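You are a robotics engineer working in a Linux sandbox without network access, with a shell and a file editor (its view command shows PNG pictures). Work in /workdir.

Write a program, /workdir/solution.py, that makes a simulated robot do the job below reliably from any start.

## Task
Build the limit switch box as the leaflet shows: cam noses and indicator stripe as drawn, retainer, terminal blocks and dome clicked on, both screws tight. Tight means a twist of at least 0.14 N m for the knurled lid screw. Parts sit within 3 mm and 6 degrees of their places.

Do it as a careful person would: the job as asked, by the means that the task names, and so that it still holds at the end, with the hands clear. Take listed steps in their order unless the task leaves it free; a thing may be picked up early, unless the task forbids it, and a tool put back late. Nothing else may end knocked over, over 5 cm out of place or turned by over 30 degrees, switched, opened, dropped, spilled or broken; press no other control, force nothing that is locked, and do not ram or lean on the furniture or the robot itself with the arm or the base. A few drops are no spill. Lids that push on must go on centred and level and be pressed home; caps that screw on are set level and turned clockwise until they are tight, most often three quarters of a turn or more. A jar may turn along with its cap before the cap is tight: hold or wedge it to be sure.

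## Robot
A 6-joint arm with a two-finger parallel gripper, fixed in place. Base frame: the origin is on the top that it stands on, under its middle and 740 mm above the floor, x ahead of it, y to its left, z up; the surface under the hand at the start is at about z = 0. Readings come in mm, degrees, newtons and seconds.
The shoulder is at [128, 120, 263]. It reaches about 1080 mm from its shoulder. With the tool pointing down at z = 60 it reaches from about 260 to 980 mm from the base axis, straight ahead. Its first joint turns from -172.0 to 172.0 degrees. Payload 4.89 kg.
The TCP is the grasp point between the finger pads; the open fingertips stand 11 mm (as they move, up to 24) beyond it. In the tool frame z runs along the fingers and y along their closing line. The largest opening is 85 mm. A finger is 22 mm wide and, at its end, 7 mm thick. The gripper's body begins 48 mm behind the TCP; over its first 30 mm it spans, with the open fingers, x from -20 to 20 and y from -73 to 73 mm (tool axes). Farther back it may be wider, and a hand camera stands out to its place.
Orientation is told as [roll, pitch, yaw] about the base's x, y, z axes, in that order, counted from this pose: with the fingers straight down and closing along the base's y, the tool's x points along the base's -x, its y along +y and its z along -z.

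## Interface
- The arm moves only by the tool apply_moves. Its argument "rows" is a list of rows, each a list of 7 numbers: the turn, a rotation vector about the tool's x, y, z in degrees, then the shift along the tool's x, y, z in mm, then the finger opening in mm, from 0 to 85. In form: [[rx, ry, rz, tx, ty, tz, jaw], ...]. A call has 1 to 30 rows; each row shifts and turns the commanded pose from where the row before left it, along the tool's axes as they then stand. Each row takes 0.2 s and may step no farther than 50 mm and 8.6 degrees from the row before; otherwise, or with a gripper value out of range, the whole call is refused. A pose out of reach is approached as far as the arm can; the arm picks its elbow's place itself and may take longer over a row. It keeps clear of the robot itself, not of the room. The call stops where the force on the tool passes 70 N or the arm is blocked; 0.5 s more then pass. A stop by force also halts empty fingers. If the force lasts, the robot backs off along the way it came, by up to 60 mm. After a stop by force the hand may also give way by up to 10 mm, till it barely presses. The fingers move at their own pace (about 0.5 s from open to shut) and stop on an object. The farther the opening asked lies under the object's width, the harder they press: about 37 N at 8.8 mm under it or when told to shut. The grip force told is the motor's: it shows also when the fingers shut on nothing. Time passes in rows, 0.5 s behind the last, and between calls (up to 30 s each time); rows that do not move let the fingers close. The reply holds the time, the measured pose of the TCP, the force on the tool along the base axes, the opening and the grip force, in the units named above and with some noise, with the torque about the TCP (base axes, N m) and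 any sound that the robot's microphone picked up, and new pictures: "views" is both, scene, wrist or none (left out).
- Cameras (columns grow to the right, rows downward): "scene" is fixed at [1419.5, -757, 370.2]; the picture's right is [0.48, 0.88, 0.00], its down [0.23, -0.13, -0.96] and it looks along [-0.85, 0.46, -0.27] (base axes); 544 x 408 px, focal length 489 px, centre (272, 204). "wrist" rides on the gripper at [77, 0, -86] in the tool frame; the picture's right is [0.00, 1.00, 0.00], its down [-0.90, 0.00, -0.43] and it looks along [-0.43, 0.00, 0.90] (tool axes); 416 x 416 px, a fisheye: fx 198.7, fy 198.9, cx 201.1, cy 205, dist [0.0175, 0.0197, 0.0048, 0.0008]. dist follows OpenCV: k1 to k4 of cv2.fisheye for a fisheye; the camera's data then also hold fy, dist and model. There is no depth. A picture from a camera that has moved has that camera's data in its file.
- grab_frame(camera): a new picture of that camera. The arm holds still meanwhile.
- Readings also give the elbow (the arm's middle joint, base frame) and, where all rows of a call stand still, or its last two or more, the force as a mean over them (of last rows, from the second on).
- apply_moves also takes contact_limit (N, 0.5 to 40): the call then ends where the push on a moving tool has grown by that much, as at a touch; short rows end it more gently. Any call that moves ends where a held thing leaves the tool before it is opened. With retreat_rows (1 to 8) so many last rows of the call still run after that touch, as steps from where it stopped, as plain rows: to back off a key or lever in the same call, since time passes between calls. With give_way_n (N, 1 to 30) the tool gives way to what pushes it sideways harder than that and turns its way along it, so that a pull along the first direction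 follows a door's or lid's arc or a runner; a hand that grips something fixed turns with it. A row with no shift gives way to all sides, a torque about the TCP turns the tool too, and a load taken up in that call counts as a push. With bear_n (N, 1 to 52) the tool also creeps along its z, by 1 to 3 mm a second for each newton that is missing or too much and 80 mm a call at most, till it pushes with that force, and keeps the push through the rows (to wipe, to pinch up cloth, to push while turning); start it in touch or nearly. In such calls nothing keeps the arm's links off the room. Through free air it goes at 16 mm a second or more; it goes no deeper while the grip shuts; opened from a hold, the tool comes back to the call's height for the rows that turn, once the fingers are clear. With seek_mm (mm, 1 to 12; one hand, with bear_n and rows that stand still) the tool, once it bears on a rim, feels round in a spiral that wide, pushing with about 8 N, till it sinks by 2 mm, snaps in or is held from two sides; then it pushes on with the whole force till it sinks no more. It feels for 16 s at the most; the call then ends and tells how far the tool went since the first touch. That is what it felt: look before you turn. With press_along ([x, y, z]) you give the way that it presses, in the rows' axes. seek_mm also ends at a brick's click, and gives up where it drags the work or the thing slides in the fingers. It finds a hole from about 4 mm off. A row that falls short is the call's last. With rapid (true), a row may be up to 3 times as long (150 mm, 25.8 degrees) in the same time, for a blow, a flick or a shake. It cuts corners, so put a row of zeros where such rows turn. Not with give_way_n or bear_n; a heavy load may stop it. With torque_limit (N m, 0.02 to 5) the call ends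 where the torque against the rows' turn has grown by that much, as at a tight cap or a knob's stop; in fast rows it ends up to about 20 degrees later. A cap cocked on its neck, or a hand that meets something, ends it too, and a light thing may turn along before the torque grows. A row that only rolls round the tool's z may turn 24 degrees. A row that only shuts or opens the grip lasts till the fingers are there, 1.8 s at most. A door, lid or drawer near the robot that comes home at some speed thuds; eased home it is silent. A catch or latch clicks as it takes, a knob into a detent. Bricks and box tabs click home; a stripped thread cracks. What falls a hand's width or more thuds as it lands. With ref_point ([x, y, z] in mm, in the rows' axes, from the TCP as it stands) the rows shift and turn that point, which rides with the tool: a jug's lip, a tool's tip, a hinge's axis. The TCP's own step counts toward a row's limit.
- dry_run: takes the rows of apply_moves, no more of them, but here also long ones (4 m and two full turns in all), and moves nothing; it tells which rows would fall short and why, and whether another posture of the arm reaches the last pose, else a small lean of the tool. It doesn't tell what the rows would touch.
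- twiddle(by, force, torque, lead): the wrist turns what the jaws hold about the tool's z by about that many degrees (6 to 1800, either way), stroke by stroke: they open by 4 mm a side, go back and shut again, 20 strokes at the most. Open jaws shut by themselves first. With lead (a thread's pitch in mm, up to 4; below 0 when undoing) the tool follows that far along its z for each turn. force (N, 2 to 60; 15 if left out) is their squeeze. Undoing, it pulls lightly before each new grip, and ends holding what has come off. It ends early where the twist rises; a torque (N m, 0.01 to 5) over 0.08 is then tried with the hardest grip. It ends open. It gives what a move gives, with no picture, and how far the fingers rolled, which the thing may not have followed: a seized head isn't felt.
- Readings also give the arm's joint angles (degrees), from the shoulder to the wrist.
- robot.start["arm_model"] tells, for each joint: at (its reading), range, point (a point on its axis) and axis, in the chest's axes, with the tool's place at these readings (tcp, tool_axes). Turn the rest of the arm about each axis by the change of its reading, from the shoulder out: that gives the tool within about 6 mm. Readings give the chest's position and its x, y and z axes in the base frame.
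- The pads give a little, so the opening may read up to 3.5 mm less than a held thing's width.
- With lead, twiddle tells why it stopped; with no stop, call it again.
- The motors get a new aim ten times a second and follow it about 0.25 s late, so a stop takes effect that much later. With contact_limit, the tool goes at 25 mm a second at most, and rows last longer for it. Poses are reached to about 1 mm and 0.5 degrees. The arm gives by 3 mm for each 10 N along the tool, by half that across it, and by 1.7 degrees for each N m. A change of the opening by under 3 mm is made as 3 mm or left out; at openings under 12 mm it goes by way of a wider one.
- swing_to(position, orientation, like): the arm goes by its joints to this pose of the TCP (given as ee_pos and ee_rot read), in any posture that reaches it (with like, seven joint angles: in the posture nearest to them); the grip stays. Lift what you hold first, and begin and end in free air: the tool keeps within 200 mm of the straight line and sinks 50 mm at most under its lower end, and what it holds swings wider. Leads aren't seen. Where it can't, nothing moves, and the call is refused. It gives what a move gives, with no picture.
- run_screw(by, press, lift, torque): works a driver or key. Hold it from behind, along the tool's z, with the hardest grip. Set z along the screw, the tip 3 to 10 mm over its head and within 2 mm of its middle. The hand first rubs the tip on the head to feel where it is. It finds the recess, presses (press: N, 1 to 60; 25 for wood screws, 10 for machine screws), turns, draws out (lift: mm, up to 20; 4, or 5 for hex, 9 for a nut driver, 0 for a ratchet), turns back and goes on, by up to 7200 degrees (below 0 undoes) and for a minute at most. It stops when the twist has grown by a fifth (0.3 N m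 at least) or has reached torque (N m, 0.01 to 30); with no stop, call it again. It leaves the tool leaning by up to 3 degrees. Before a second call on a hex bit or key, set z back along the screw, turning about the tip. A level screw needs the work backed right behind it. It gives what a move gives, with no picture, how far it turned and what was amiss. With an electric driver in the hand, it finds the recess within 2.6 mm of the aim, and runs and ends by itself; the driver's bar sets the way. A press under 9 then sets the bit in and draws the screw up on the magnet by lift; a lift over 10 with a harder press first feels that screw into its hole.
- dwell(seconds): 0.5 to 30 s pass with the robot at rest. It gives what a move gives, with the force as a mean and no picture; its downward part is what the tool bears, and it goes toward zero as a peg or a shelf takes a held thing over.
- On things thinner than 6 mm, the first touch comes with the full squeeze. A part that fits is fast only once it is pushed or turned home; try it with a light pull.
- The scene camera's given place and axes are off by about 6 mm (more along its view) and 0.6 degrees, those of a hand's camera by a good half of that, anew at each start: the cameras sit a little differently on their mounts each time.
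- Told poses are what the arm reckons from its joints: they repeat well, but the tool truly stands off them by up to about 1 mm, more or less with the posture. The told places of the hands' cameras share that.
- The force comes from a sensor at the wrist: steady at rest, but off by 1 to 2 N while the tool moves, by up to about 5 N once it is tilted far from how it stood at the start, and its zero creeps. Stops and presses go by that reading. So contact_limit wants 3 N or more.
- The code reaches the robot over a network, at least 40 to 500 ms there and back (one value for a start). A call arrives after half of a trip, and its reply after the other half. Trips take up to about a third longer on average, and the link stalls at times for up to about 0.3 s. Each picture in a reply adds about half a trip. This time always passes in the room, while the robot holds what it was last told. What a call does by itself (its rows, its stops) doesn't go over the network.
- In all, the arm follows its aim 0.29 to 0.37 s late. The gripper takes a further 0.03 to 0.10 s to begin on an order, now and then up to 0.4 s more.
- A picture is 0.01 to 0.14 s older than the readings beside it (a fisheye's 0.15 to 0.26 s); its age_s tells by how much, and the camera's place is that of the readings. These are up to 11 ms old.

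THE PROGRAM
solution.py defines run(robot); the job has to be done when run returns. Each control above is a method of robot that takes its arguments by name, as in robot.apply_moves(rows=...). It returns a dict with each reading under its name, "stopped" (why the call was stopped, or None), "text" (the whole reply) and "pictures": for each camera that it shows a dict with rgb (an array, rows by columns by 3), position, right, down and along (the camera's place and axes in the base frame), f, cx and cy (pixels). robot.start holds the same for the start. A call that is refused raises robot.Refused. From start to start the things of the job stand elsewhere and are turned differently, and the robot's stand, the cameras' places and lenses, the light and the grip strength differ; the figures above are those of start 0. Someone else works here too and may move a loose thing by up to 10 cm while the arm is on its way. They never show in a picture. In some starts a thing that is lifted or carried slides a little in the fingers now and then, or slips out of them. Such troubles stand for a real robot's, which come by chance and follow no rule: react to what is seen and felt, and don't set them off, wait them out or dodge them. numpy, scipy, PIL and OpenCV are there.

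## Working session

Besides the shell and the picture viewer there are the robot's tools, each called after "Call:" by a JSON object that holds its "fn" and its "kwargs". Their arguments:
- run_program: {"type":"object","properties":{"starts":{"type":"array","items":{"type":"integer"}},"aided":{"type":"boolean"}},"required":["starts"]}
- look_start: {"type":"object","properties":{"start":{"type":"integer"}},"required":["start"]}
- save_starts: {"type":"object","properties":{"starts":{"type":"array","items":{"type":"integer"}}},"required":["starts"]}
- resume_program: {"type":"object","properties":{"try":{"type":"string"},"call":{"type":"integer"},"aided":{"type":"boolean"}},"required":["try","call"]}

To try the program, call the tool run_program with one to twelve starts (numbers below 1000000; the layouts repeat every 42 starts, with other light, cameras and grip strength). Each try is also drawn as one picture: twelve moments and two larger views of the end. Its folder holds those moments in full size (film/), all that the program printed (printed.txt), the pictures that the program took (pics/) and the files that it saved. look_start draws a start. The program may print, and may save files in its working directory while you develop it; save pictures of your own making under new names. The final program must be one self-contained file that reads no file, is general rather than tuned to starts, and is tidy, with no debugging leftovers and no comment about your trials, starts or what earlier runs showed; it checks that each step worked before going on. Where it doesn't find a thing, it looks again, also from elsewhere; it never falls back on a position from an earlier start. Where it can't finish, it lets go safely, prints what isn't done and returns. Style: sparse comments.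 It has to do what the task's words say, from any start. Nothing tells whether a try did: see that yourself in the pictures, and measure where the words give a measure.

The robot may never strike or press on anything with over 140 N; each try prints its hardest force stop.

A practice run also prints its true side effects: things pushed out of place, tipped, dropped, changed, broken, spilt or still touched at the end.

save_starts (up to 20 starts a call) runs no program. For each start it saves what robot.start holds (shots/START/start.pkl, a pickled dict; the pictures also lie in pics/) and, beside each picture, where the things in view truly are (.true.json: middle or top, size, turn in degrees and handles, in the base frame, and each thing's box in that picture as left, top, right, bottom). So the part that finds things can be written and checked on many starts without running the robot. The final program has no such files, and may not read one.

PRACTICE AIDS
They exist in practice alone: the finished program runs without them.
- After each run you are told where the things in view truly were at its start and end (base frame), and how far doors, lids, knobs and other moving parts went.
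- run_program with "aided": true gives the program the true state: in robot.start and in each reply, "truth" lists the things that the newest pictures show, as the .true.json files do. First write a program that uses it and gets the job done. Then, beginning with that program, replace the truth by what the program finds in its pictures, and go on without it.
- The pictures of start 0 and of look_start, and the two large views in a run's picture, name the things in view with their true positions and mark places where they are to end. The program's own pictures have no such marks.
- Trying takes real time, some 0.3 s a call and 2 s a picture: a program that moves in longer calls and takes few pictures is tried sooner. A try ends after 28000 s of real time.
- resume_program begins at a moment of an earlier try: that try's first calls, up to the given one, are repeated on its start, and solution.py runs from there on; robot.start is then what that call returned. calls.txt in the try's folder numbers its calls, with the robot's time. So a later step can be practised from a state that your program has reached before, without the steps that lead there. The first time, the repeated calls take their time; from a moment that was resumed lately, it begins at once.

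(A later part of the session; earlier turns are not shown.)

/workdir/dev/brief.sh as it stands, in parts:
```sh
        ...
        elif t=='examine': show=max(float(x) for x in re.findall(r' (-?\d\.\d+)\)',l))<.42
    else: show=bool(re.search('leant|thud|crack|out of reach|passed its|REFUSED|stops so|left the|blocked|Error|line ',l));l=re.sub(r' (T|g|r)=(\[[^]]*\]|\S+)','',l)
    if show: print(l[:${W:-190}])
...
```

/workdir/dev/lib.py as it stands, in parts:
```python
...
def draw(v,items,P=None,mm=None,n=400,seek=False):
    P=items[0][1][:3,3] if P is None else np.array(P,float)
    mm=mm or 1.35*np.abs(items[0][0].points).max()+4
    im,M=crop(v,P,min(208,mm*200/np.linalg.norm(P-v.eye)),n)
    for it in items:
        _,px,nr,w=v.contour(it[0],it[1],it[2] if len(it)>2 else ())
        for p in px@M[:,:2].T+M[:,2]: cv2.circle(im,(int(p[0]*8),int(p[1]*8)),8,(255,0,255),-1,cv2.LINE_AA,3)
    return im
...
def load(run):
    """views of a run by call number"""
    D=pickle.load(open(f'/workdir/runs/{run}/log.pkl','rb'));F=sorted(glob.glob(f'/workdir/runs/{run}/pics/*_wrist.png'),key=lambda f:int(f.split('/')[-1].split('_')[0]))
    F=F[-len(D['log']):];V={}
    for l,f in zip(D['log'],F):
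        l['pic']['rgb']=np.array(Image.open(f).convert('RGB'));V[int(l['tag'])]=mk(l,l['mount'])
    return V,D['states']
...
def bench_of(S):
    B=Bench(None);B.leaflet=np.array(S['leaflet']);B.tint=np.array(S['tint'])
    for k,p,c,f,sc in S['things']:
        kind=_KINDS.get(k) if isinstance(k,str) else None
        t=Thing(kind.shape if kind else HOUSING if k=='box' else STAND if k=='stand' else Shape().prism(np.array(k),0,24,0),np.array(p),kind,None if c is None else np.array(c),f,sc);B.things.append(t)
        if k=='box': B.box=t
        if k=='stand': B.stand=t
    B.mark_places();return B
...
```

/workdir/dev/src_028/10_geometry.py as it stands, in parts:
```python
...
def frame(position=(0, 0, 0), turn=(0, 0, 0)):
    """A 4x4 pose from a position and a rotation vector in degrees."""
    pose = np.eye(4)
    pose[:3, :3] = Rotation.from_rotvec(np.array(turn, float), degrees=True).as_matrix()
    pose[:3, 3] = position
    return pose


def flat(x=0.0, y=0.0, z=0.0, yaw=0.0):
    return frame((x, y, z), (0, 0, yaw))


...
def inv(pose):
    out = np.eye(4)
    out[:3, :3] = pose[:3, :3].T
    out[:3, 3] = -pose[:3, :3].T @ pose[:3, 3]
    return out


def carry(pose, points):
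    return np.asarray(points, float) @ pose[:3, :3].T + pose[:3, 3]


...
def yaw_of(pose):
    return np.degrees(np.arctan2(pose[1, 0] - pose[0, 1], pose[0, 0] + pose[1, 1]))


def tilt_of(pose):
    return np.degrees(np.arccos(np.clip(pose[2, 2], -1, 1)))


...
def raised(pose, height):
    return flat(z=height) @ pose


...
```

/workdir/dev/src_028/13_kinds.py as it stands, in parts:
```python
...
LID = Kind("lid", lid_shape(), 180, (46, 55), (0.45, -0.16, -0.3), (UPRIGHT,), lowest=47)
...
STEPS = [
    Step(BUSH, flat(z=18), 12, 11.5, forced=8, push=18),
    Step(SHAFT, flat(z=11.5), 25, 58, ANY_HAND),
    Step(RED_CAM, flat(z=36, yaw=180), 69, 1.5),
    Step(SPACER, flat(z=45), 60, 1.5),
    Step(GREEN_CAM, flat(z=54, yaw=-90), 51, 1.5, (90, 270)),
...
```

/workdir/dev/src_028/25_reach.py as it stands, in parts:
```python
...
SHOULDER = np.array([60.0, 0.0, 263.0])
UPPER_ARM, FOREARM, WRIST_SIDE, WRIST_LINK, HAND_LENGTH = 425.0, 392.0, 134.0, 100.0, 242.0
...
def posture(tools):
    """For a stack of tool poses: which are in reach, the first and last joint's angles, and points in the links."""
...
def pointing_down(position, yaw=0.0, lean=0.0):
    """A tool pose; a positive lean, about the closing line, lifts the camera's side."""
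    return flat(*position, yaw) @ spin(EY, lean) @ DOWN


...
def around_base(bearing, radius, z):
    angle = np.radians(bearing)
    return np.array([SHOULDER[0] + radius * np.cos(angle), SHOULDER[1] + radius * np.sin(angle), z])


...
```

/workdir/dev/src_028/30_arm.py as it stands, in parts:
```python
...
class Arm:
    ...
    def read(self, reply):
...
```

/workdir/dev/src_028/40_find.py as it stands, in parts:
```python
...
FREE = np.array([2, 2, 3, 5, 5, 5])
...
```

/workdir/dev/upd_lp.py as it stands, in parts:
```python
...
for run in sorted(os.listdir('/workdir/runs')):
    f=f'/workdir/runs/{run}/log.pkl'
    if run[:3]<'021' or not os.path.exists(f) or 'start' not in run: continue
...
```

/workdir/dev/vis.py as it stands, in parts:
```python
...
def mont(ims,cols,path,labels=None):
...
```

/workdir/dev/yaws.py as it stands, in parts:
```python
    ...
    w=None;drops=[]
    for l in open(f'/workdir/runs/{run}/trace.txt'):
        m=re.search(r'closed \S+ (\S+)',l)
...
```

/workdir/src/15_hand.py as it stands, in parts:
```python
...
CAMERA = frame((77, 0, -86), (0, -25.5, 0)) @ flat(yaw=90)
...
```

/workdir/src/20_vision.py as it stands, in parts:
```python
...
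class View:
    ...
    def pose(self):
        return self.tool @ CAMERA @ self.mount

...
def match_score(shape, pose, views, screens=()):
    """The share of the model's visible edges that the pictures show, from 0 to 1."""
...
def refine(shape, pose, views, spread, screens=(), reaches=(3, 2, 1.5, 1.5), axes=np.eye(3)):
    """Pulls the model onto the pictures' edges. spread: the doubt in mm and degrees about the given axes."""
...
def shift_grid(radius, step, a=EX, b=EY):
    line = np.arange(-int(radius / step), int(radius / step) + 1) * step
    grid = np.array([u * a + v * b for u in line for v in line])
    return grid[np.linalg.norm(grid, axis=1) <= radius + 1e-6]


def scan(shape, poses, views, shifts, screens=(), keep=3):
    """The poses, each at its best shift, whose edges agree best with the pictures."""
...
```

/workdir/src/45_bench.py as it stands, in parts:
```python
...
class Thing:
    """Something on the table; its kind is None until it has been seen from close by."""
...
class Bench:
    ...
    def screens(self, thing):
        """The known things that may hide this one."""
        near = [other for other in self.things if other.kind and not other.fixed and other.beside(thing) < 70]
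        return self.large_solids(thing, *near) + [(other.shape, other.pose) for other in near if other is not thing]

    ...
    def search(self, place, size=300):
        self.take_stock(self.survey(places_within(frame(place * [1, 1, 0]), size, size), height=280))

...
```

```bash
cd /workdir; cut -c1-260 runs/030_start226/trace.txt | sed -E 's/ (T|g|F)=(\[[^]]*\]|\S+)//g' | head -24; ls runs/030_start226/pics; grep -n "stops so far" runs/030_start230/trace.txt | sed -E 's/ (T|g|F|t)=(\[[^]]*\]|\S+)//g' | cut -c1-200 | head -20
```

```text
1 apply_m {n:2, j:85} t=1.1 p=[-192.5, -752.0, 399.8] r=[-0.1, 0.1, 0.0] o=85.3 
2 apply_m {n:18, j:85} t=2.1 p=[-189.0, -745.5, 402.1] r=[0.0, 0.1, -3.0] o=85.3 out of reach, approached as far as the arm can: row 1 (row 1: the arm would meet the robot's body; short by 12.0 mm and 5.0 degrees
3 pic 0
4 apply_m {n:10, j:85} t=3.2 p=[-189.1, -745.5, 402.1] r=[0.0, 0.1, -3.0] o=85.3 out of reach, approached as far as the arm can: row 1 (row 1: the arm would meet the robot's body; short by 41.0 mm and 1.0 degrees
5 pic 1
6 apply_m {n:30, j:85} t=4.3 p=[-189.1, -745.5, 402.1] r=[0.0, 0.1, -3.0] o=85.3 out of reach, approached as far as the arm can: row 1 (row 1: the arm would meet the robot's body; short by 10.0 mm and 8.0 degree
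7 pic 2
8 apply_m {n:23, j:85} t=6.5 p=[-189.1, -745.5, 402.2] r=[0.0, 0.1, -3.0] o=85.3 out of reach, approached as far as the arm can: row 1 (row 1: the arm would meet the robot's body; short by 25.0 mm and 8.0 degrees)
9 pic 3
10 apply_m {n:14, j:85} t=7.6 p=[-189.1, -745.5, 402.1] r=[0.0, 0.1, -3.0] o=85.3 out of reach, approached as far as the arm can: row 1 (row 1: the arm would meet the robot's body; short by 45.0 mm and 3.0 degre
11 pic 4
12 apply_m {n:14, j:85} t=8.7 p=[-189.1, -745.5, 402.1] r=[0.0, 0.1, -3.0] o=85.3 out of reach, approached as far as the arm can: row 1 (row 1: the arm would meet the robot's body; short by 45.0 mm and 6.0 degrees
13 pic 5
14 apply_m {n:14, j:85} t=11.6 p=[-189.1, -745.5, 402.1] r=[0.0, 0.1, -3.0] o=85.3 out of reach, approached as far as the arm can: row 1 (row 1: the arm would meet the robot's body; short by 45.0 mm and 5.0 degree
15 pic 6
16 apply_m {n:25, j:85} t=12.7 p=[-189.1, -745.5, 402.1] r=[0.0, 0.1, -3.0] o=85.3 out of reach, approached as far as the arm can: row 1 (row 1: the arm would meet the robot's body; short by 23.0 mm and 8.0 degree
17 pic 7
18 apply_m {n:30, j:85} t=13.8 p=[-189.1, -745.5, 402.1] r=[0.0, 0.1, -3.0] o=85.3 out of reach, approached as far as the arm can: row 1 (row 1: the arm would meet the robot's body; short by 15.0 mm and 8.0 deg
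19 pic 8
# 19 TROUBLE Traceback (most recent call last):
  File "solution.py", line 2309, in run
    stage()
    ~~~~~^^
  File "solution.py", line 2065, in build
000_scene.json
000_scene.png
000_wrist.json
000_wrist.png
003_wrist.json
003_wrist.png
005_wrist.json
005_wrist.png
007_wrist.json
007_wrist.png
010_wrist.json
010_wrist.png
012_wrist.json
012_wrist.png
014_wrist.json
014_wrist.png
017_wrist.json
017_wrist.png
019_wrist.json
019_wrist.png
021_wrist.json
021_wrist.png
1046:811 apply_m {n:4, j:85} p=[564.3, -354.2, 92.3] r=[6.2, 29.8, 24.3] o=86.5 stops so far: 1, the hardest at 94 N | stopped in row 2: the force on the tool passed its limit at 94 N (the readings ar
1048:813 apply_m {n:4, j:85} p=[526.8, -305.4, 93.8] r=[-2.1, 31.6, 58.6] o=84.5 stops so far: 2, the hardest at 104 N | stopped in row 2: the force on the tool passed its limit at 104 N (the readings
1055:819 apply_m {n:14, j:85} p=[567.2, -332.3, 93.3] r=[0.6, 30.2, 40.0] o=85.5 stops so far: 3, the hardest at 104 N | stopped in row 12: the force on the tool passed its limit at 71 N (the readings
1059:823 apply_m {n:4, j:85} p=[586.2, -362.1, 87.7] r=[3.7, 30.0, 22.4] o=86.1 stops so far: 4, the hardest at 104 N | stopped in row 3: the force on the tool passed its limit at 87 N (the readings a
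1082:843 apply_m {n:17, j:85} p=[584.7, -362.6, 93.3] r=[0.2, 30.8, 19.8] o=85.1 stops so far: 5, the hardest at 104 N | stopped in row 16: the force on the tool passed its limit at 90 N (the readings
1095:855 apply_m {n:4, j:85} p=[553.8, -348.0, 88.8] r=[5.7, 29.4, 24.3] o=86.5 stops so far: 6, the hardest at 107 N | stopped in row 2: the force on the tool passed its limit at 107 N (the readings 
1097:857 apply_m {n:4, j:85} p=[517.7, -302.5, 92.7] r=[-4.8, 30.9, 55.6] o=85.1 stops so far: 7, the hardest at 107 N | stopped in row 2: the force on the tool passed its limit at 101 N (the readings
1107:866 apply_m {n:4, j:85} p=[529.7, -282.6, 90.4] r=[-5.6, 45.1, 15.2] o=86.1 stops so far: 8, the hardest at 107 N | stopped in row 3: the force on the tool passed its limit at 73 N (the readings 
1119:876 apply_m {n:16, j:85} p=[590.3, -363.7, 93.5] r=[0.4, 30.3, 19.9] o=85.5 stops so far: 9, the hardest at 107 N | stopped in row 15: the force on the tool passed its limit at 102 N (the reading
1126:882 apply_m {n:4, j:85} p=[578.8, -350.9, 87.0] r=[2.6, 28.9, 19.1] o=86.1 stops so far: 10, the hardest at 107 N | stopped in row 2: the force on the tool passed its limit at 89 N (the readings 
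1128:884 apply_m {n:4, j:85} p=[531.8, -309.4, 93.2] r=[-2.9, 31.5, 56.6] o=84.5 stops so far: 11, the hardest at 107 N | stopped in row 2: the force on the tool passed its limit at 95 N (the readings
1135:890 apply_m {n:11, j:85} p=[538.5, -308.0, 93.4] r=[0.7, 30.2, 60.2] o=85.5 stops so far: 12, the hardest at 107 N | stopped in row 9: the force on the tool passed its limit at 70 N (the readings
1137:892 apply_m {n:4, j:85} p=[581.0, -358.5, 89.4] r=[5.3, 29.7, 23.8] o=85.5 stops so far: 13, the hardest at 107 N | stopped in row 2: the force on the tool passed its limit at 104 N (the readings
1150:904 apply_m {n:17, j:85} p=[553.8, -352.5, 92.9] r=[0.7, 30.8, 20.6] o=85.5 stops so far: 14, the hardest at 136 N | stopped in row 16: the force on the tool passed its limit at 136 N (the readin
1162:915 apply_m {n:17, j:85} p=[561.7, -356.0, 93.3] r=[0.6, 29.9, 20.3] o=85.5 stops so far: 15, the hardest at 136 N | stopped in row 16: the force on the tool passed its limit at 123 N (the readin
1164:917 apply_m {n:4, j:85} p=[488.4, -293.5, 93.0] r=[0.8, 30.7, 80.5] o=86.5 stops so far: 16, the hardest at 136 N | stopped in row 2: the force on the tool passed its limit at 104 N (the readings
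```

View /workdir/runs/030_start226/film.png

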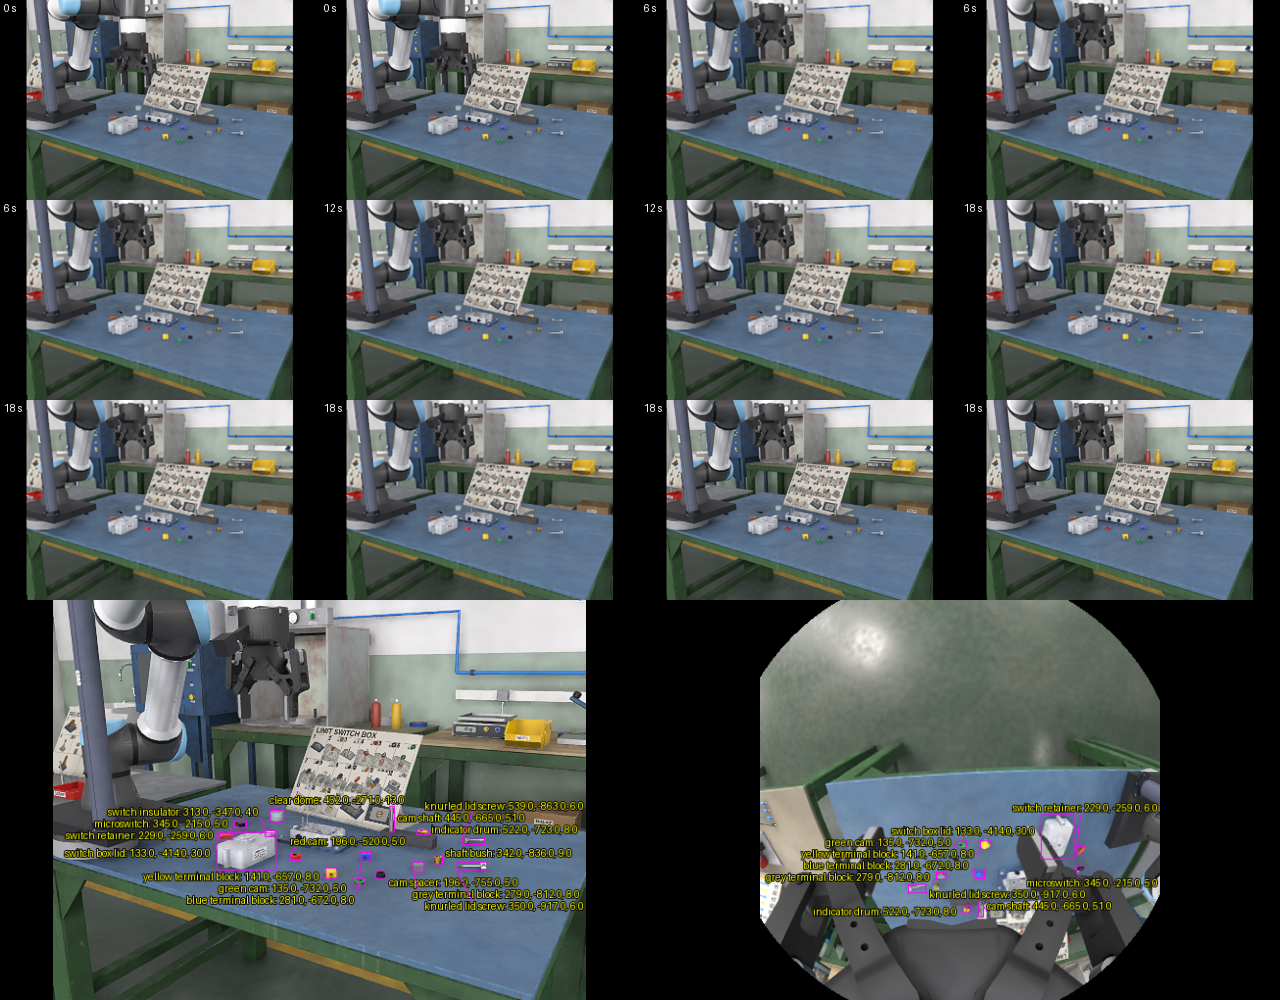

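```bash
cd /workdir && cat > dev/drops.py <<'E'
"""drops.py RUN...: what followed each forced drop"""
import sys,re,pickle,glob,numpy as np
for run in sys.argv[1:]:
    L=open(f'/workdir/runs/{run}/trace.txt').read().split('\n');log=pickle.load(open(f'/workdir/runs/{run}/log.pkl','rb'))['log'];print('==',run);on=0
    for l in L:
        if 'FORCED' in l: on=7;print(l[:60])
        elif on and l.startswith('#') and re.search('inspect|MISHAP|found|CHECKP|closed|fallen',l) and 'left the' not in l:
            on-=1;print('     ',re.sub(r' +',' ',l)[:100])
            if 'CHECKP' in l: on=0
E
python3 dev/drops.py 030_start22{4,5,7,8,9} 030_start23{0,1,2,3} | grep -v CHECKP | cut -c1-90
```

```text
== 030_start224
# 278 FORCED DROP microswitch [0.8 0.7]
      # 285 inspect microswitch 0.26 [-0.4 2.8 -4.3] [-0.1 -0.5 -2.1]
      # 455 found microswitch [782.5 10.7 16.7] -153 90 0.37
      # 457 MISHAP the microswitch is not where it was
      # 461 found microswitch [779. 15.5 18. ] -152 90 0.34
      # 614 MISHAP the microswitch was not found
      # 740 MISHAP the microswitch was not found
      # 891 MISHAP the microswitch was not found
== 030_start225
# 199 FORCED DROP microswitch [1.  0.4]
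      # 206 inspect microswitch 0.36 [ 2.4 0.2 -4.6] [-0.4 -1.1 0.2]
      # 208 MISHAP the microswitch is not where it was
      # 220 found microswitch [ 46.2 -558.2 -0.7] 137 0 0.64
      # 225 closed 33.9 33.8 48.2
      # 234 found microswitch [ 71.3 -556. -0.5] 139 0 0.65
      # 239 closed 33.9 33.8 48.5
      # 253 inspect microswitch 0.54 [-0.5 -0.2 0.6] [-0.3 1. -0.2]
# 266 FORCED DROP insulator [1.8 1.2]
      # 273 inspect insulator 0.27 [ 1.7 0.6 21.5] [-0.3 -0. -0.7]
      # 398 MISHAP the insulator was not found
      # 494 MISHAP the insulator was not found
      # 590 MISHAP the insulator was not found
      # 639 found insulator [821.2 -56.8 0.2] 3 0 0.36
      # 639 MISHAP the insulator can't be reached
      # 728 MISHAP the insulator was not found
== 030_start227
# 488 FORCED DROP grey terminal block [ 1.1 -0.3]
      # 495 inspect grey terminal block 0.56 [ 0. -0.5 1.6] [-0.5 0.2 3. ]
      # 500 closed 24.0 23.9 46.9
      # 514 inspect grey terminal block 0.52 [ 0.2 -0.4 0.2] [-0.2 -0.2 -1.1]
# 527 FORCED DROP lid [0.8 1.1]
      # 534 inspect lid 0.79 [-1.2 2. 2.8] [-1.5 -1.5 2.4]
      # 539 closed 47.8 46.4 46.4
      # 553 inspect lid 0.73 [-0.4 0.4 -0.2] [ 0.4 0.2 -0.1]
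# 580 FORCED DROP lid screw [0.9 1. ]
      # 587 inspect lid screw 0.61 [0.4 0.8 3.1] [ 0.3 -0.3 -0. ]
      # 592 closed 17.2 17.3 46.7
      # 606 inspect lid screw 0.64 [0.9 0.4 2.8] [ 0.1 -0.6 -0. ]
      # 616 inspect lid screw 0.65 [ 0.8 0.4 -0.9] [ 0.3 -0.6 -0. ]
# 644 FORCED DROP lid screw [-1.7 -0.5]
      # 652 inspect lid screw 0.63 [-1.1 0.2 2.9] [0.4 0.7 0. ]
      # 657 closed 17.2 17.7 47.1
      # 661 MISHAP the lid screw has slid in the fingers
      # 677 found lid screw [ 521.6 -545.1 2.1] 16 83 0.61
      # 682 closed 17.2 17.7 46.6
      # 691 found lid screw [ 516.9 -530.5 2. ] -10 83 0.6
      # 696 closed 17.2 17.7 46.8
# 744 FORCED DROP indicator drum [-0.8 -0.2]
      # 751 inspect indicator drum 0.74 [-0.8 1.1 -1. ] [ 0.5 0.1 -1.3]
      # 756 closed 30.0 30.0 46.8
      # 770 inspect indicator drum 0.67 [-0.3 0.4 -0.7] [ 0.8 0.2 -0.5]
# 783 FORCED DROP dome [ 0.1 -0.8]
      # 790 inspect dome 0.59 [-0.1 -0. 0.8] [-0.3 -0.2 -0. ]
      # 795 closed 41.1 42.0 36.2
      # 809 inspect dome 0.59 [-0.5 0.3 0.8] [-0.3 -0.1 -0. ]
      # 819 inspect dome 0.56 [-0.3 0.3 -0.2] [-0.5 -0.2 0. ]
== 030_start228
# 112 FORCED DROP shaft [0.5 0. ]
      # 119 inspect shaft 0.4 [ 0.1 -0.3 -0.8] [0.2 0.3 0.9]
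      # 124 closed 9.1 8.9 45.8
      # 138 inspect shaft 0.52 [ 0.4 -1. -0.6] [-0.5 -0.1 1.9]
# 151 FORCED DROP red cam [ 0.  -0.3]
      # 158 inspect red cam 0.61 [0.1 0.5 0.2] [ 0.4 -0.4 0.1]
      # 163 closed 22.8 22.8 46.0
      # 177 inspect red cam 0.58 [-0.6 0.2 0.2] [ 0.2 -0.3 0.6]
# 190 FORCED DROP spacer [0.5 2.5]
      # 197 inspect spacer 0.52 [0.4 0. 0.6] [ 0. 0. -0.]
      # 202 closed 21.0 22.1 45.3
      # 219 inspect spacer 0.51 [ 0.1 -0.4 0.8] [ 0.1 -0. -0. ]
# 246 FORCED DROP green cam [-1.4  0.4]
      # 253 inspect green cam 0.59 [0.7 0.4 1.4] [-0.2 -0.1 2.2]
      # 258 closed 22.8 22.8 46.1
      # 272 inspect green cam 0.55 [0.6 0.1 1.9] [-0.2 -0. 0.4]
# 286 FORCED DROP microswitch [ 0.1 -0.8]
      # 293 inspect microswitch 0.34 [-1.7 1.3 -5. ] [-0.1 1.1 -0.1]
      # 298 closed 33.9 34.1 45.9
      # 302 MISHAP the microswitch has slid in the fingers
      # 317 found microswitch [ 80.6 -343.4 -1. ] -92 0 0.59
      # 322 closed 33.9 34.3 45.3
      # 331 found microswitch [ 224.7 -430.8 -0.8] -54 0 0.56
      # 336 closed 33.9 34.1 44.8
# 363 FORCED DROP insulator [-0.2 -1.5]
      # 370 inspect insulator 0.81 [-0.4 0.1 0.3] [-0.2 -0.3 0. ]
      # 375 closed 33.9 34.1 46.0
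      # 389 inspect insulator 0.79 [ 0.3 -0.1 0.4] [-0.3 -0.3 0.4]
# 402 FORCED DROP microswitch [-1.  -0.1]
      # 409 inspect microswitch 0.45 [-0.1 -0.4 0.9] [-0.4 -0.2 0.2]
      # 414 closed 33.9 34.1 45.9
      # 428 inspect microswitch 0.46 [-0.4 -0.6 1.3] [-0. -0.4 0.2]
# 442 FORCED DROP retainer [-1.1 -1. ]
      # 449 inspect retainer 0.37 [ 0.7 0.7 -5. ] [0.1 0.1 0.3]
      # 454 MISHAP the fingers met something beside the retainer
      # 471 found retainer [ 271.4 -278.6 -0.9] 44 0 0.81
      # 476 closed 14.0 13.9 45.6
      # 485 found retainer [ 345.3 -385.7 -0.5] 50 0 0.75
      # 490 closed 14.0 13.9 46.0
      # 508 MISHAP the retainer does not go in
== 030_start229
# 146 FORCED DROP spacer [ 0.5 -0.3]
      # 153 inspect spacer 0.51 [0.8 0.4 1.1] [-0. 0.1 0. ]
      # 158 closed 21.0 21.6 37.2
      # 172 inspect spacer 0.53 [0.7 0.6 1.9] [-0.1 -0. -0. ]
# 200 FORCED DROP green cam [0.5 0.9]
      # 207 inspect green cam 0.59 [0.1 0.3 1.8] [-0.3 -0.1 0.2]
      # 212 closed 22.8 22.9 36.1
      # 226 inspect green cam 0.57 [0.3 0.2 1.3] [-0.2 -0.1 -0.4]
# 239 FORCED DROP microswitch [-1.2  0.7]
      # 246 inspect microswitch 0.5 [-0.3 -0.6 0.8] [-0.3 0. 0.2]
      # 251 closed 33.9 34.1 37.2
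      # 265 inspect microswitch 0.5 [ 0.2 -0.1 1. ] [-0.2 0.3 -0.2]
# 292 FORCED DROP insulator [-0.8 -0.8]
      # 299 inspect insulator 0.27 [ 3. 1.8 24.2] [-0.7 -0.1 0.6]
      # 317 found insulator [ 418.4 -316. -0.3] 98 0 0.76
      # 322 closed 18.0 18.0 37.0
      # 331 found insulator [ 584.8 -519.7 -0.1] 110 0 0.74
      # 336 closed 33.9 34.1 36.9
      # 350 inspect insulator 0.72 [-0.4 -0. 0.5] [-0.1 -0.4 0.1]
# 363 FORCED DROP microswitch [ 0.3 -1.1]
      # 370 inspect microswitch 0.49 [-0. -0.3 0.9] [-0.2 0.3 1. ]
      # 375 closed 33.9 34.1 36.8
      # 389 inspect microswitch 0.49 [-0.3 -0.8 0.7] [-0.3 0.4 -0.1]
# 402 FORCED DROP retainer [-0.6 -0.8]
      # 409 inspect retainer 0.74 [0. 0.1 2. ] [ 0.1 0.5 -1.2]
      # 414 closed 14.1 14.1 36.7
      # 428 inspect retainer 0.76 [-0.1 -0.4 1.6] [ 0. 0.4 -0. ]
      # 438 inspect retainer 0.78 [-0.1 -0.3 1.1] [-0.3 0.5 0. ]
# 465 FORCED DROP blue terminal block [2.9 0.1]
      # 472 inspect blue terminal block 0.64 [-0.2 -0.1 1.6] [0.5 0.4 1. ]
      # 477 closed 15.1 14.7 36.8
      # 491 inspect blue terminal block 0.64 [-0.3 -0.1 0.4] [0.5 0.4 0.7]
# 519 FORCED DROP yellow terminal block [-0.4  1.3]
      # 526 inspect yellow terminal block 0.67 [-0.1 0.2 1.9] [-0.5 -0.2 -0.1]
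      # 531 closed 24.0 24.0 36.3
      # 545 inspect yellow terminal block 0.68 [-0.1 -0. 0.6] [-0.3 0.3 0.5]
# 572 FORCED DROP grey terminal block [-0.6 -1.6]
      # 579 inspect grey terminal block 0.29 [-3.3 -3.7 2.2] [ 0.7 -0.7 -2.7]
      # 687 MISHAP the grey terminal block was not found
      # 769 MISHAP the grey terminal block was not found
      # 841 MISHAP the grey terminal block was not found
      # 914 MISHAP the grey terminal block was not found
      # 991 MISHAP the grey terminal block was not found
== 030_start230
# 514 FORCED DROP lid [-3.1 -0. ]
      # 521 inspect lid 0.25 [-2.2 -0.6 1.9] [-0.8 0.8 -0.9]
      # 641 MISHAP the lid was not found
      # 744 MISHAP the lid was not found
      # 921 MISHAP the lid was not found
      # 1058 MISHAP the lid was not found
      # 1147 MISHAP the lid was not found
== 030_start231
# 134 FORCED DROP shaft [ 0.7 -0.5]
      # 141 inspect shaft 0.46 [-0.1 0.1 -1.3] [0.1 0.5 1.6]
      # 146 closed 9.1 8.8 41.0
      # 160 inspect shaft 0.48 [-0.2 -0.3 -1.6] [-0.2 0. 1.6]
# 173 FORCED DROP red cam [0.6 0.7]
      # 180 inspect red cam 0.49 [-0.5 0. -0.5] [ 0.4 0. -2.9]
      # 185 closed 22.8 22.8 40.7
      # 202 inspect red cam 0.57 [-1.1 0.2 -0.4] [ 0. 0.1 -1.6]
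# 215 FORCED DROP spacer [-1. -2.]
      # 222 inspect spacer 0.56 [0.9 0.3 1.4] [-0.1 0.3 0. ]
      # 227 closed 21.0 22.0 40.8
      # 241 inspect spacer 0.57 [1. 0.5 1.1] [-0.2 0.1 -0. ]
# 254 FORCED DROP green cam [2.  0.4]
      # 261 inspect green cam 0.59 [0.3 0.6 0.1] [0.2 0.2 2. ]
      # 266 closed 22.8 22.8 41.0
      # 280 inspect green cam 0.58 [-0. -0.7 0.6] [0.4 0.1 0.3]
# 293 FORCED DROP microswitch [0.8 0.5]
      # 300 inspect microswitch 0.26 [2.9 2.6 1.3] [-0. -0.7 0.1]
      # 312 found microswitch [604.7 264.6 -0.1] 24 0 0.59
      # 317 closed 33.9 0.0 21.1
      # 319 MISHAP the fingers did not close on the microswitch
      # 331 found microswitch [650. 199.3 -0.2] 25 0 0.59
      # 336 closed 33.9 34.1 40.3
      # 350 inspect microswitch 0.46 [-0.3 0.2 0.3] [-0.1 0.1 0.3]
# 377 FORCED DROP insulator [-1.   0.5]
      # 384 inspect insulator 0.85 [-0.3 0. 0.5] [-0. -0.7 0.1]
      # 389 closed 33.9 34.1 40.9
      # 403 inspect insulator 0.77 [ 0.3 -0. -0. ] [ 0.1 -0.3 0.4]
== 030_start232
# 154 FORCED DROP spacer [-0.7  1.4]
      # 161 inspect spacer 0.58 [-0.2 0.5 0.6] [-0.2 0.1 0. ]
      # 163 MISHAP the spacer is not where it was
      # 327 MISHAP the spacer was not found
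      # 491 MISHAP the spacer was not found
      # 663 found spacer [561. 278. 10.] 44 90 0.39
      # 877 MISHAP the spacer was not found
      # 1008 MISHAP the spacer was not found
== 030_start233
# 251 FORCED DROP insulator [-0.7 -1.7]
      # 258 inspect insulator 0.32 [-1.7 0.7 -3.8] [-0. -0. 0.2]
      # 263 closed 33.9 33.9 37.8
      # 281 inspect insulator 0.4 [-0.2 0.1 -6.8] [0. 0.2 0.3]
# 295 FORCED DROP microswitch [ 1.2 -0. ]
      # 302 inspect microswitch 0.23 [-1.2 4.1 3.8] [ 0.1 -0.1 3.5]
      # 435 MISHAP the microswitch was not found
      # 595 MISHAP the microswitch was not found
      # 742 MISHAP the microswitch was not found
      # 918 MISHAP the microswitch was not found
      # 1027 MISHAP the microswitch was not found
```

```bash
cd /workdir && cat dev/lib.py | cut -c1-260; head -30 runs/030_start224/calls.txt | cut -c1-120 | head -8; python3 - <<'E'
import glob,re,numpy as np,collections
D=collections.defaultdict(list)
for f in sorted(glob.glob('runs/02[5-9]*/trace.txt')):
    for l in open(f):
        if l.startswith('#') and ' inspect ' in l:
            m=re.match(r'# \d+ inspect (.*?) (-?\d\.\d+) ',l);v=[float(x) for x in re.findall(r'-?\d+\.?\d*',l[m.end(1):])];D[m.group(1)].append(v[:4])
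for k in D:
    a=np.array(D[k]);print(f'{k:22}',len(a),'score min/2%/med',a[:,0].min(),np.percentile(a[:,0],2).round(2),np.median(a[:,0]),' z min/med',a[:,3].min(),np.median(a[:,3]),'xy max',np.hypot(a[:,1],a[:,2]).max().round(1))
E
```

```text
import glob,pickle,sys,json,time
sys.path.insert(0,'/workdir/dev')
from vis import mont,grid,plane
for _f in sorted(glob.glob('/workdir/src/*.py')): exec(compile(open(_f).read(),_f,'exec'))
def mk(l,mount):
    if 'tool' in l: T=l['tool']
    else:
        p=l['pic'];T=frame(p['position']);T[:3,:3]=Rotation.from_matrix(np.column_stack([p[k] for k in ('right','down','along')])).as_matrix();T=frame([.7,-.63,0])@T@inv(CAMERA)
    v=View(l['pic'],T,l['opening'],mount);v.tag=l['tag'];return v
def crop(v,P,half,n=400):
    c=v.project(np.array([P],float))[0];s=n/(2*half)
    M=np.array([[s,0,n/2-s*c[0]],[0,s,n/2-s*c[1]]])
    return cv2.warpAffine(v.rgb.astype(np.uint8),M,(n,n),flags=cv2.INTER_CUBIC),M
def draw(v,items,P=None,mm=None,n=400,seek=False):
    P=items[0][1][:3,3] if P is None else np.array(P,float)
    mm=mm or 1.35*np.abs(items[0][0].points).max()+4
    im,M=crop(v,P,min(208,mm*200/np.linalg.norm(P-v.eye)),n)
    for it in items:
        _,px,nr,w=v.contour(it[0],it[1],it[2] if len(it)>2 else ())
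        for p in px@M[:,:2].T+M[:,2]: cv2.circle(im,(int(p[0]*8),int(p[1]*8)),8,(255,0,255),-1,cv2.LINE_AA,3)
    return im
np.set_printoptions(suppress=True,precision=2,linewidth=170)
def note(*a): pass
def sketch(*a): pass
from PIL import Image
def load(run):
    """views of a run by call number"""
    D=pickle.load(open(f'/workdir/runs/{run}/log.pkl','rb'));F=sorted(glob.glob(f'/workdir/runs/{run}/pics/*_wrist.png'),key=lambda f:int(f.split('/')[-1].split('_')[0]))
    F=F[-len(D['log']):];V={}
    for l,f in zip(D['log'],F):
        l['pic']['rgb']=np.array(Image.open(f).convert('RGB'));V[int(l['tag'])]=mk(l,l['mount'])
    return V,D['states']
_KINDS={k.name:k for k in (*SMALL_KINDS,LID)}
def bench_of(S):
    B=Bench(None);B.leaflet=np.array(S['leaflet']);B.tint=np.array(S['tint'])
    for k,p,c,f,sc in S['things']:
        kind=_KINDS.get(k) if isinstance(k,str) else None
        t=Thing(kind.shape if kind else HOUSING if k=='box' else STAND if k=='stand' else Shape().prism(np.array(k),0,24,0),np.array(p),kind,None if c is None else np.array(c),f,sc);B.things.append(t)
        if k=='box': B.box=t
        if k=='stand': B.stand=t
    B.mark_places();return B
def plan_pic(B,room,c,r=200,marks=()):
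    h=room.tight;i=((np.array(c[:2])-room.CORNER)/2).astype(int);n=r//2
    im=cv2.applyColorMap(np.clip(h[i[1]-n:i[1]+n,i[0]-n:i[0]+n]*3,0,255).astype(np.uint8),cv2.COLORMAP_TURBO)[...,::-1]
    im=cv2.resize(im,(600,600),interpolation=0)
    for P in marks:
        for p in P: cv2.circle(im,tuple(((p[:2]-c[:2]+r)*300/r).astype(int).tolist()),1,(255,255,255),-1)
    return im[::-1]
1 1.0 s apply_moves
2 3.2 s apply_moves
3 3.3 s grab_frame
4 7.8 s apply_moves
5 7.9 s grab_frame
6 14.7 s apply_moves
7 16.2 s apply_moves
8 16.3 s grab_frame
bush                   94 score min/2%/med 0.63 0.64 0.69  z min/med -1.1 0.35 xy max 1.3
shaft                  47 score min/2%/med 0.34 0.39 0.46  z min/med -3.4 -1.1 xy max 1.1
red cam                47 score min/2%/med 0.5 0.51 0.59  z min/med -2.0 0.0 xy max 1.6
spacer                 48 score min/2%/med 0.51 0.51 0.55  z min/med -0.0 0.9 xy max 2.5
green cam              47 score min/2%/med 0.51 0.51 0.59  z min/med -0.4 1.2 xy max 1.6
microswitch            91 score min/2%/med 0.39 0.42 0.49  z min/med -1.6 0.6 xy max 0.9
insulator              46 score min/2%/med 0.64 0.72 0.805  z min/med -0.3 0.2 xy max 0.7
retainer               80 score min/2%/med 0.68 0.69 0.75  z min/med -0.3 1.05 xy max 1.1
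blue terminal block    68 score min/2%/med 0.58 0.59 0.645  z min/med -0.4 0.45 xy max 0.9
yellow terminal block  76 score min/2%/med 0.6 0.62 0.7  z min/med -0.3 0.5 xy max 0.9
grey terminal block    70 score min/2%/med 0.49 0.5 0.57  z min/med -0.5 0.4 xy max 1.4
lid                    43 score min/2%/med 0.69 0.69 0.73  z min/med -0.7 -0.3 xy max 0.7
lid screw              192 score min/2%/med 0.37 0.53 0.63  z min/med -1.7 0.0 xy max 9.7
indicator drum         43 score min/2%/med 0.59 0.63 0.71  z min/med -1.4 -0.6 xy max 1.6
dome                   85 score min/2%/med 0.19 0.45 0.56  z min/med -0.7 0.5 xy max 2.1
```

```bash
cd /workdir && cat > dev/t_wide.py <<'E'
exec(open('/workdir/dev/lib.py').read())
import re
def wide(kind,seat,entry,views,screens):
    shape=kind.shape
    guesses=[raised(seat,h)@flat(yaw=y) for h in np.arange(0,entry+5,3) for y in np.arange(0,kind.period or 1,4 if kind is LID else 10)]
    starts=scan(shape,guesses,views,shift_grid(24,1.2),screens,12)
    fits=[refine(shape,p,views,FREE,screens,reaches=(5,4,3,2,1.5,1.5)) for p in starts]
    fits=[(p,match_score(shape,p,views,screens)) for p in fits]
    return sorted(fits,key=lambda f:-f[1])
ims=[];lab=[]
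for run,call in [(224,285),(225,206),(225,273),(228,293),(228,449),(229,299),(229,579),(230,521),(231,300),(233,258),(233,302)]:
    run=f'030_start{run}';V,S=load(run);k=max(d for d in S if S[d]['call']<call);B=bench_of(S[k]);step=STEPS[k];seat=B.box.pose@step.seat
    t=Thing(step.kind.shape,seat,step.kind);B.things=[x for x in B.things if x.fixed]+[t];views=[V[c] for c in sorted(V) if c<=call][-2:];sc=B.screens(t)
    log=pickle.load(open(f'/workdir/runs/{run}/log.pkl','rb'))['log'];tr=[l for l in log if int(l['tag'])==call][0]['truth']
    near=[(carry(inv(B.box.pose),x['middle']).round(),x.get('turn',x.get('turned'))) for x in tr if step.kind.name.split()[-1] in x['name'] and step.kind.name.split()[0] in x['name'] and 'middle' in x and np.linalg.norm(carry(inv(B.box.pose),x['middle']))<130]
    t0=time.process_time();F=wide(step.kind,seat,step.entry,views,sc)
    print(run,call,step.kind.name,near,round(time.process_time()-t0))
    for p,s in F[:3]: o=inv(B.box.pose)@p;print('     ',round(s,2),carry(o,step.kind.shape.middle).round(),'dz',round((inv(seat)@p)[2,3],1),round(yaw_of(o)),round(tilt_of(o)))
    ims.append(draw(views[0],[(step.kind.shape,F[0][0],sc)],carry(B.box.pose,(0,0,50)),75,300));lab.append(f'{run[-3:]} {call}')
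mont(ims,4,'/workdir/v/a.jpg',lab)
E
python3 dev/t_wide.py
```

```text
bash: 11906 Killed                     python3 dev/t_wide.py
```

```bash
cd /workdir && python3 - <<'E'
s=open('dev/lib.py').read()
s=s.replace("def load(run):","def load(run,a=0,b=99999):").replace("        l['pic']['rgb']=np.array","        if a<=int(l['tag'])<=b: l['pic']['rgb']=np.array")
open('dev/lib.py','w').write(s)
s=open('dev/t_wide.py').read()
s=s.replace("V,S=load(run)","V,S=load(run,call-10,call)")
open('dev/t_wide.py','w').write(s)
E
python3 dev/t_wide.py
```

```text
030_start224 285 microswitch [] 9
      0.49 [-30.  16.  57.] dz -0.3 99 5
      0.49 [-30.  16.  57.] dz -0.5 99 4
      0.49 [-30.  16.  57.] dz -0.3 99 5
030_start225 206 microswitch [] 13
      0.4 [-48.   1.  42.] dz 2.1 179 6
      0.4 [-48.   1.  42.] dz 1.9 179 6
      0.29 [-49.  -0.  41.] dz 1.0 -173 7
030_start225 273 insulator [] 4
      0.86 [-35.  -2.  70.] dz 20.8 154 13
      0.86 [-35.  -2.  70.] dz 20.8 154 13
      0.85 [-35.  -2.  70.] dz 20.8 154 13
030_start228 293 microswitch [] 13
      0.53 [-33.   3.  70.] dz 30.7 22 13
      0.52 [-32.   3.  70.] dz 30.9 22 13
      0.49 [-32.   2.  70.] dz 30.5 23 11
030_start228 449 retainer [] 2
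      0.43 [-50.   8.  80.] dz 11.2 -1 12
      0.43 [-50.   8.  80.] dz 11.3 -1 11
      0.39 [-50.   1.  69.] dz 0.9 1 3
030_start229 299 insulator [] 4
      0.36 [-58.  12.  74.] dz 24.6 0 6
      0.34 [-56.  -3.  66.] dz 16.7 179 11
      0.33 [-58.  -2.  66.] dz 16.7 0 2
030_start229 579 grey terminal block [] 2
      0.65 [36. 20. 40.] dz 4.0 169 17
      0.65 [36. 20. 40.] dz 4.0 169 17
      0.65 [36. 20. 40.] dz 4.0 169 17
030_start230 521 lid [] 35
      0.77 [-2. -6. 67.] dz 3.5 174 2
      0.77 [-2. -6. 67.] dz 3.5 174 2
      0.77 [-2. -6. 67.] dz 3.5 174 2
030_start231 300 microswitch [] 13
      0.41 [-43.   0.  33.] dz -7.9 -179 9
      0.36 [-49.   2.  45.] dz 4.4 -180 7
      0.36 [-49.   2.  45.] dz 4.4 -180 7
030_start233 258 insulator [] 4
      0.37 [-57.   6.  65.] dz 15.9 11 7
      0.37 [-57.   6.  65.] dz 16.0 11 7
      0.36 [-58.  12.  66.] dz 17.3 7 9
030_start233 302 microswitch [] 9
      0.33 [-54.  -3.  66.] dz 8.3 -176 7
      0.33 [-54.  -3.  66.] dz 8.2 -176 7
      0.33 [-54.  -3.  66.] dz 8.2 -176 7
```

View /workdir/v/a.jpg

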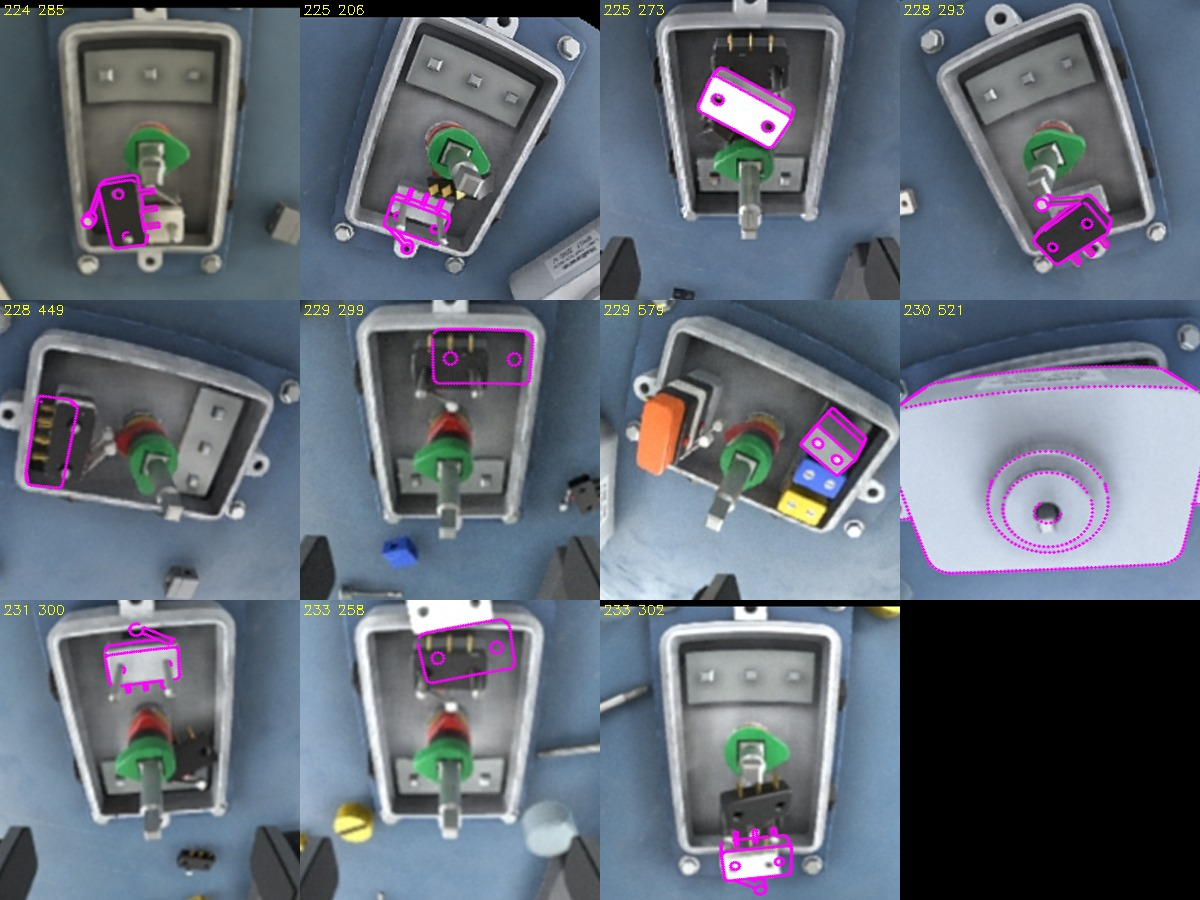

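```bash
cd /workdir && cat > dev/t_starts.py <<'E'
exec(open('/workdir/dev/lib.py').read())
import re,os
R={}
for f in glob.glob('/workdir/shots/*/start.pkl'):
    S=pickle.load(open(f,'rb'));R[int(f.split('/')[-2])]=(S['ee_pos'],S['ee_rot'])
for f in glob.glob('/workdir/runs/0[23]*/pics/000_wrist.json'):
    n=int(re.search(r'start(\d+)',f).group(1));c=json.load(open(f))
    if n not in R and 'position' in c:
        T=frame(c['position']);T[:3,:3]=np.column_stack([c[k] for k in ('right','down','along')]);T=T@inv(CAMERA);R[n]=(T[:3,3].round().tolist(),[0,0,0])
rows=[]
for n,(p,r) in R.items():
    ok,first,last,_=posture(pointing_down(p,r[2])[None]);rows.append((round(first[0]),n,n%42,round(np.linalg.norm((p-SHOULDER)[:2])),round(p[2]),round(last[0]),bool(ok[0])))
rows.sort();print(len(rows));print(*rows[:10],sep='\n');print('...');print(*rows[-5:],sep='\n');a=np.array(rows);print('reach',a[:,3].min(),a[:,3].max(),'z',a[:,4].min(),a[:,4].max())
for first in (-105,-100,-95,-90):
    print(first,[bool(posture(pointing_down(around_base(first+np.degrees(np.arcsin(WRIST_SIDE/r)),r,h),first)[None])[0][0]) for r,h in ((520,490),(480,560),(360,600),(650,440))])
E
python3 dev/t_starts.py
```

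```text
120
(-118, 226, 16, 793, 322, -118, False)
(-101, 209, 41, 429, 342, -101, True)
(-93, 41, 41, 603, 312, -93, True)
(-91, 206, 38, 464, 368, -91, True)
(-88, 42, 0, 448, 315, -88, True)
(-88, 58, 16, 428, 347, -88, True)
(-88, 70, 28, 540, 340, -88, True)
(-87, 8, 8, 522, 360, -87, True)
(-86, 28, 28, 571, 342, -86, True)
(-82, 39, 39, 607, 294, -82, True)
...
(20, 9, 9, 583, 361, 20, True)
(31, 21, 21, 488, 357, 31, True)
(32, 63, 21, 475, 364, 32, True)
(42, 64, 22, 409, 342, 42, True)
(47, 52, 10, 598, 280, 47, True)
reach 374 793 z 268 373
-105 [False, False, False, False]
-100 [True, True, False, True]
-95 [True, True, True, True]
-90 [True, True, True, True]
```

Call:
{"fn": "save_starts", "kwargs": {"starts": [268,310,352,394,436,478,520,562,280,322,364,406,448,490,273,315,357,274,316,358]}}

```text
shots/268: start.pkl, pics/000_scene.true.json, pics/000_wrist.true.json
shots/310: start.pkl, pics/000_scene.true.json, pics/000_wrist.true.json
shots/352: start.pkl, pics/000_scene.true.json, pics/000_wrist.true.json
shots/394: start.pkl, pics/000_scene.true.json, pics/000_wrist.true.json
shots/436: start.pkl, pics/000_scene.true.json, pics/000_wrist.true.json
shots/478: start.pkl, pics/000_scene.true.json, pics/000_wrist.true.json
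shots/520: start.pkl, pics/000_scene.true.json, pics/000_wrist.true.json
shots/562: start.pkl, pics/000_scene.true.json, pics/000_wrist.true.json
shots/280: start.pkl, pics/000_scene.true.json, pics/000_wrist.true.json
shots/322: start.pkl, pics/000_scene.true.json, pics/000_wrist.true.json
shots/364: start.pkl, pics/000_scene.true.json, pics/000_wrist.true.json
shots/406: start.pkl, pics/000_scene.true.json, pics/000_wrist.true.json
shots/448: start.pkl, pics/000_scene.true.json, pics/000_wrist.true.json
shots/490: start.pkl, pics/000_scene.true.json, pics/000_wrist.true.json
shots/273: start.pkl, pics/000_scene.true.json, pics/000_wrist.true.json
shots/315: start.pkl, pics/000_scene.true.json, pics/000_wrist.true.json
shots/357: start.pkl, pics/000_scene.true.json, pics/000_wrist.true.json
shots/274: start.pkl, pics/000_scene.true.json, pics/000_wrist.true.json
shots/316: start.pkl, pics/000_scene.true.json, pics/000_wrist.true.json
shots/358: start.pkl, pics/000_scene.true.json, pics/000_wrist.true.json
```

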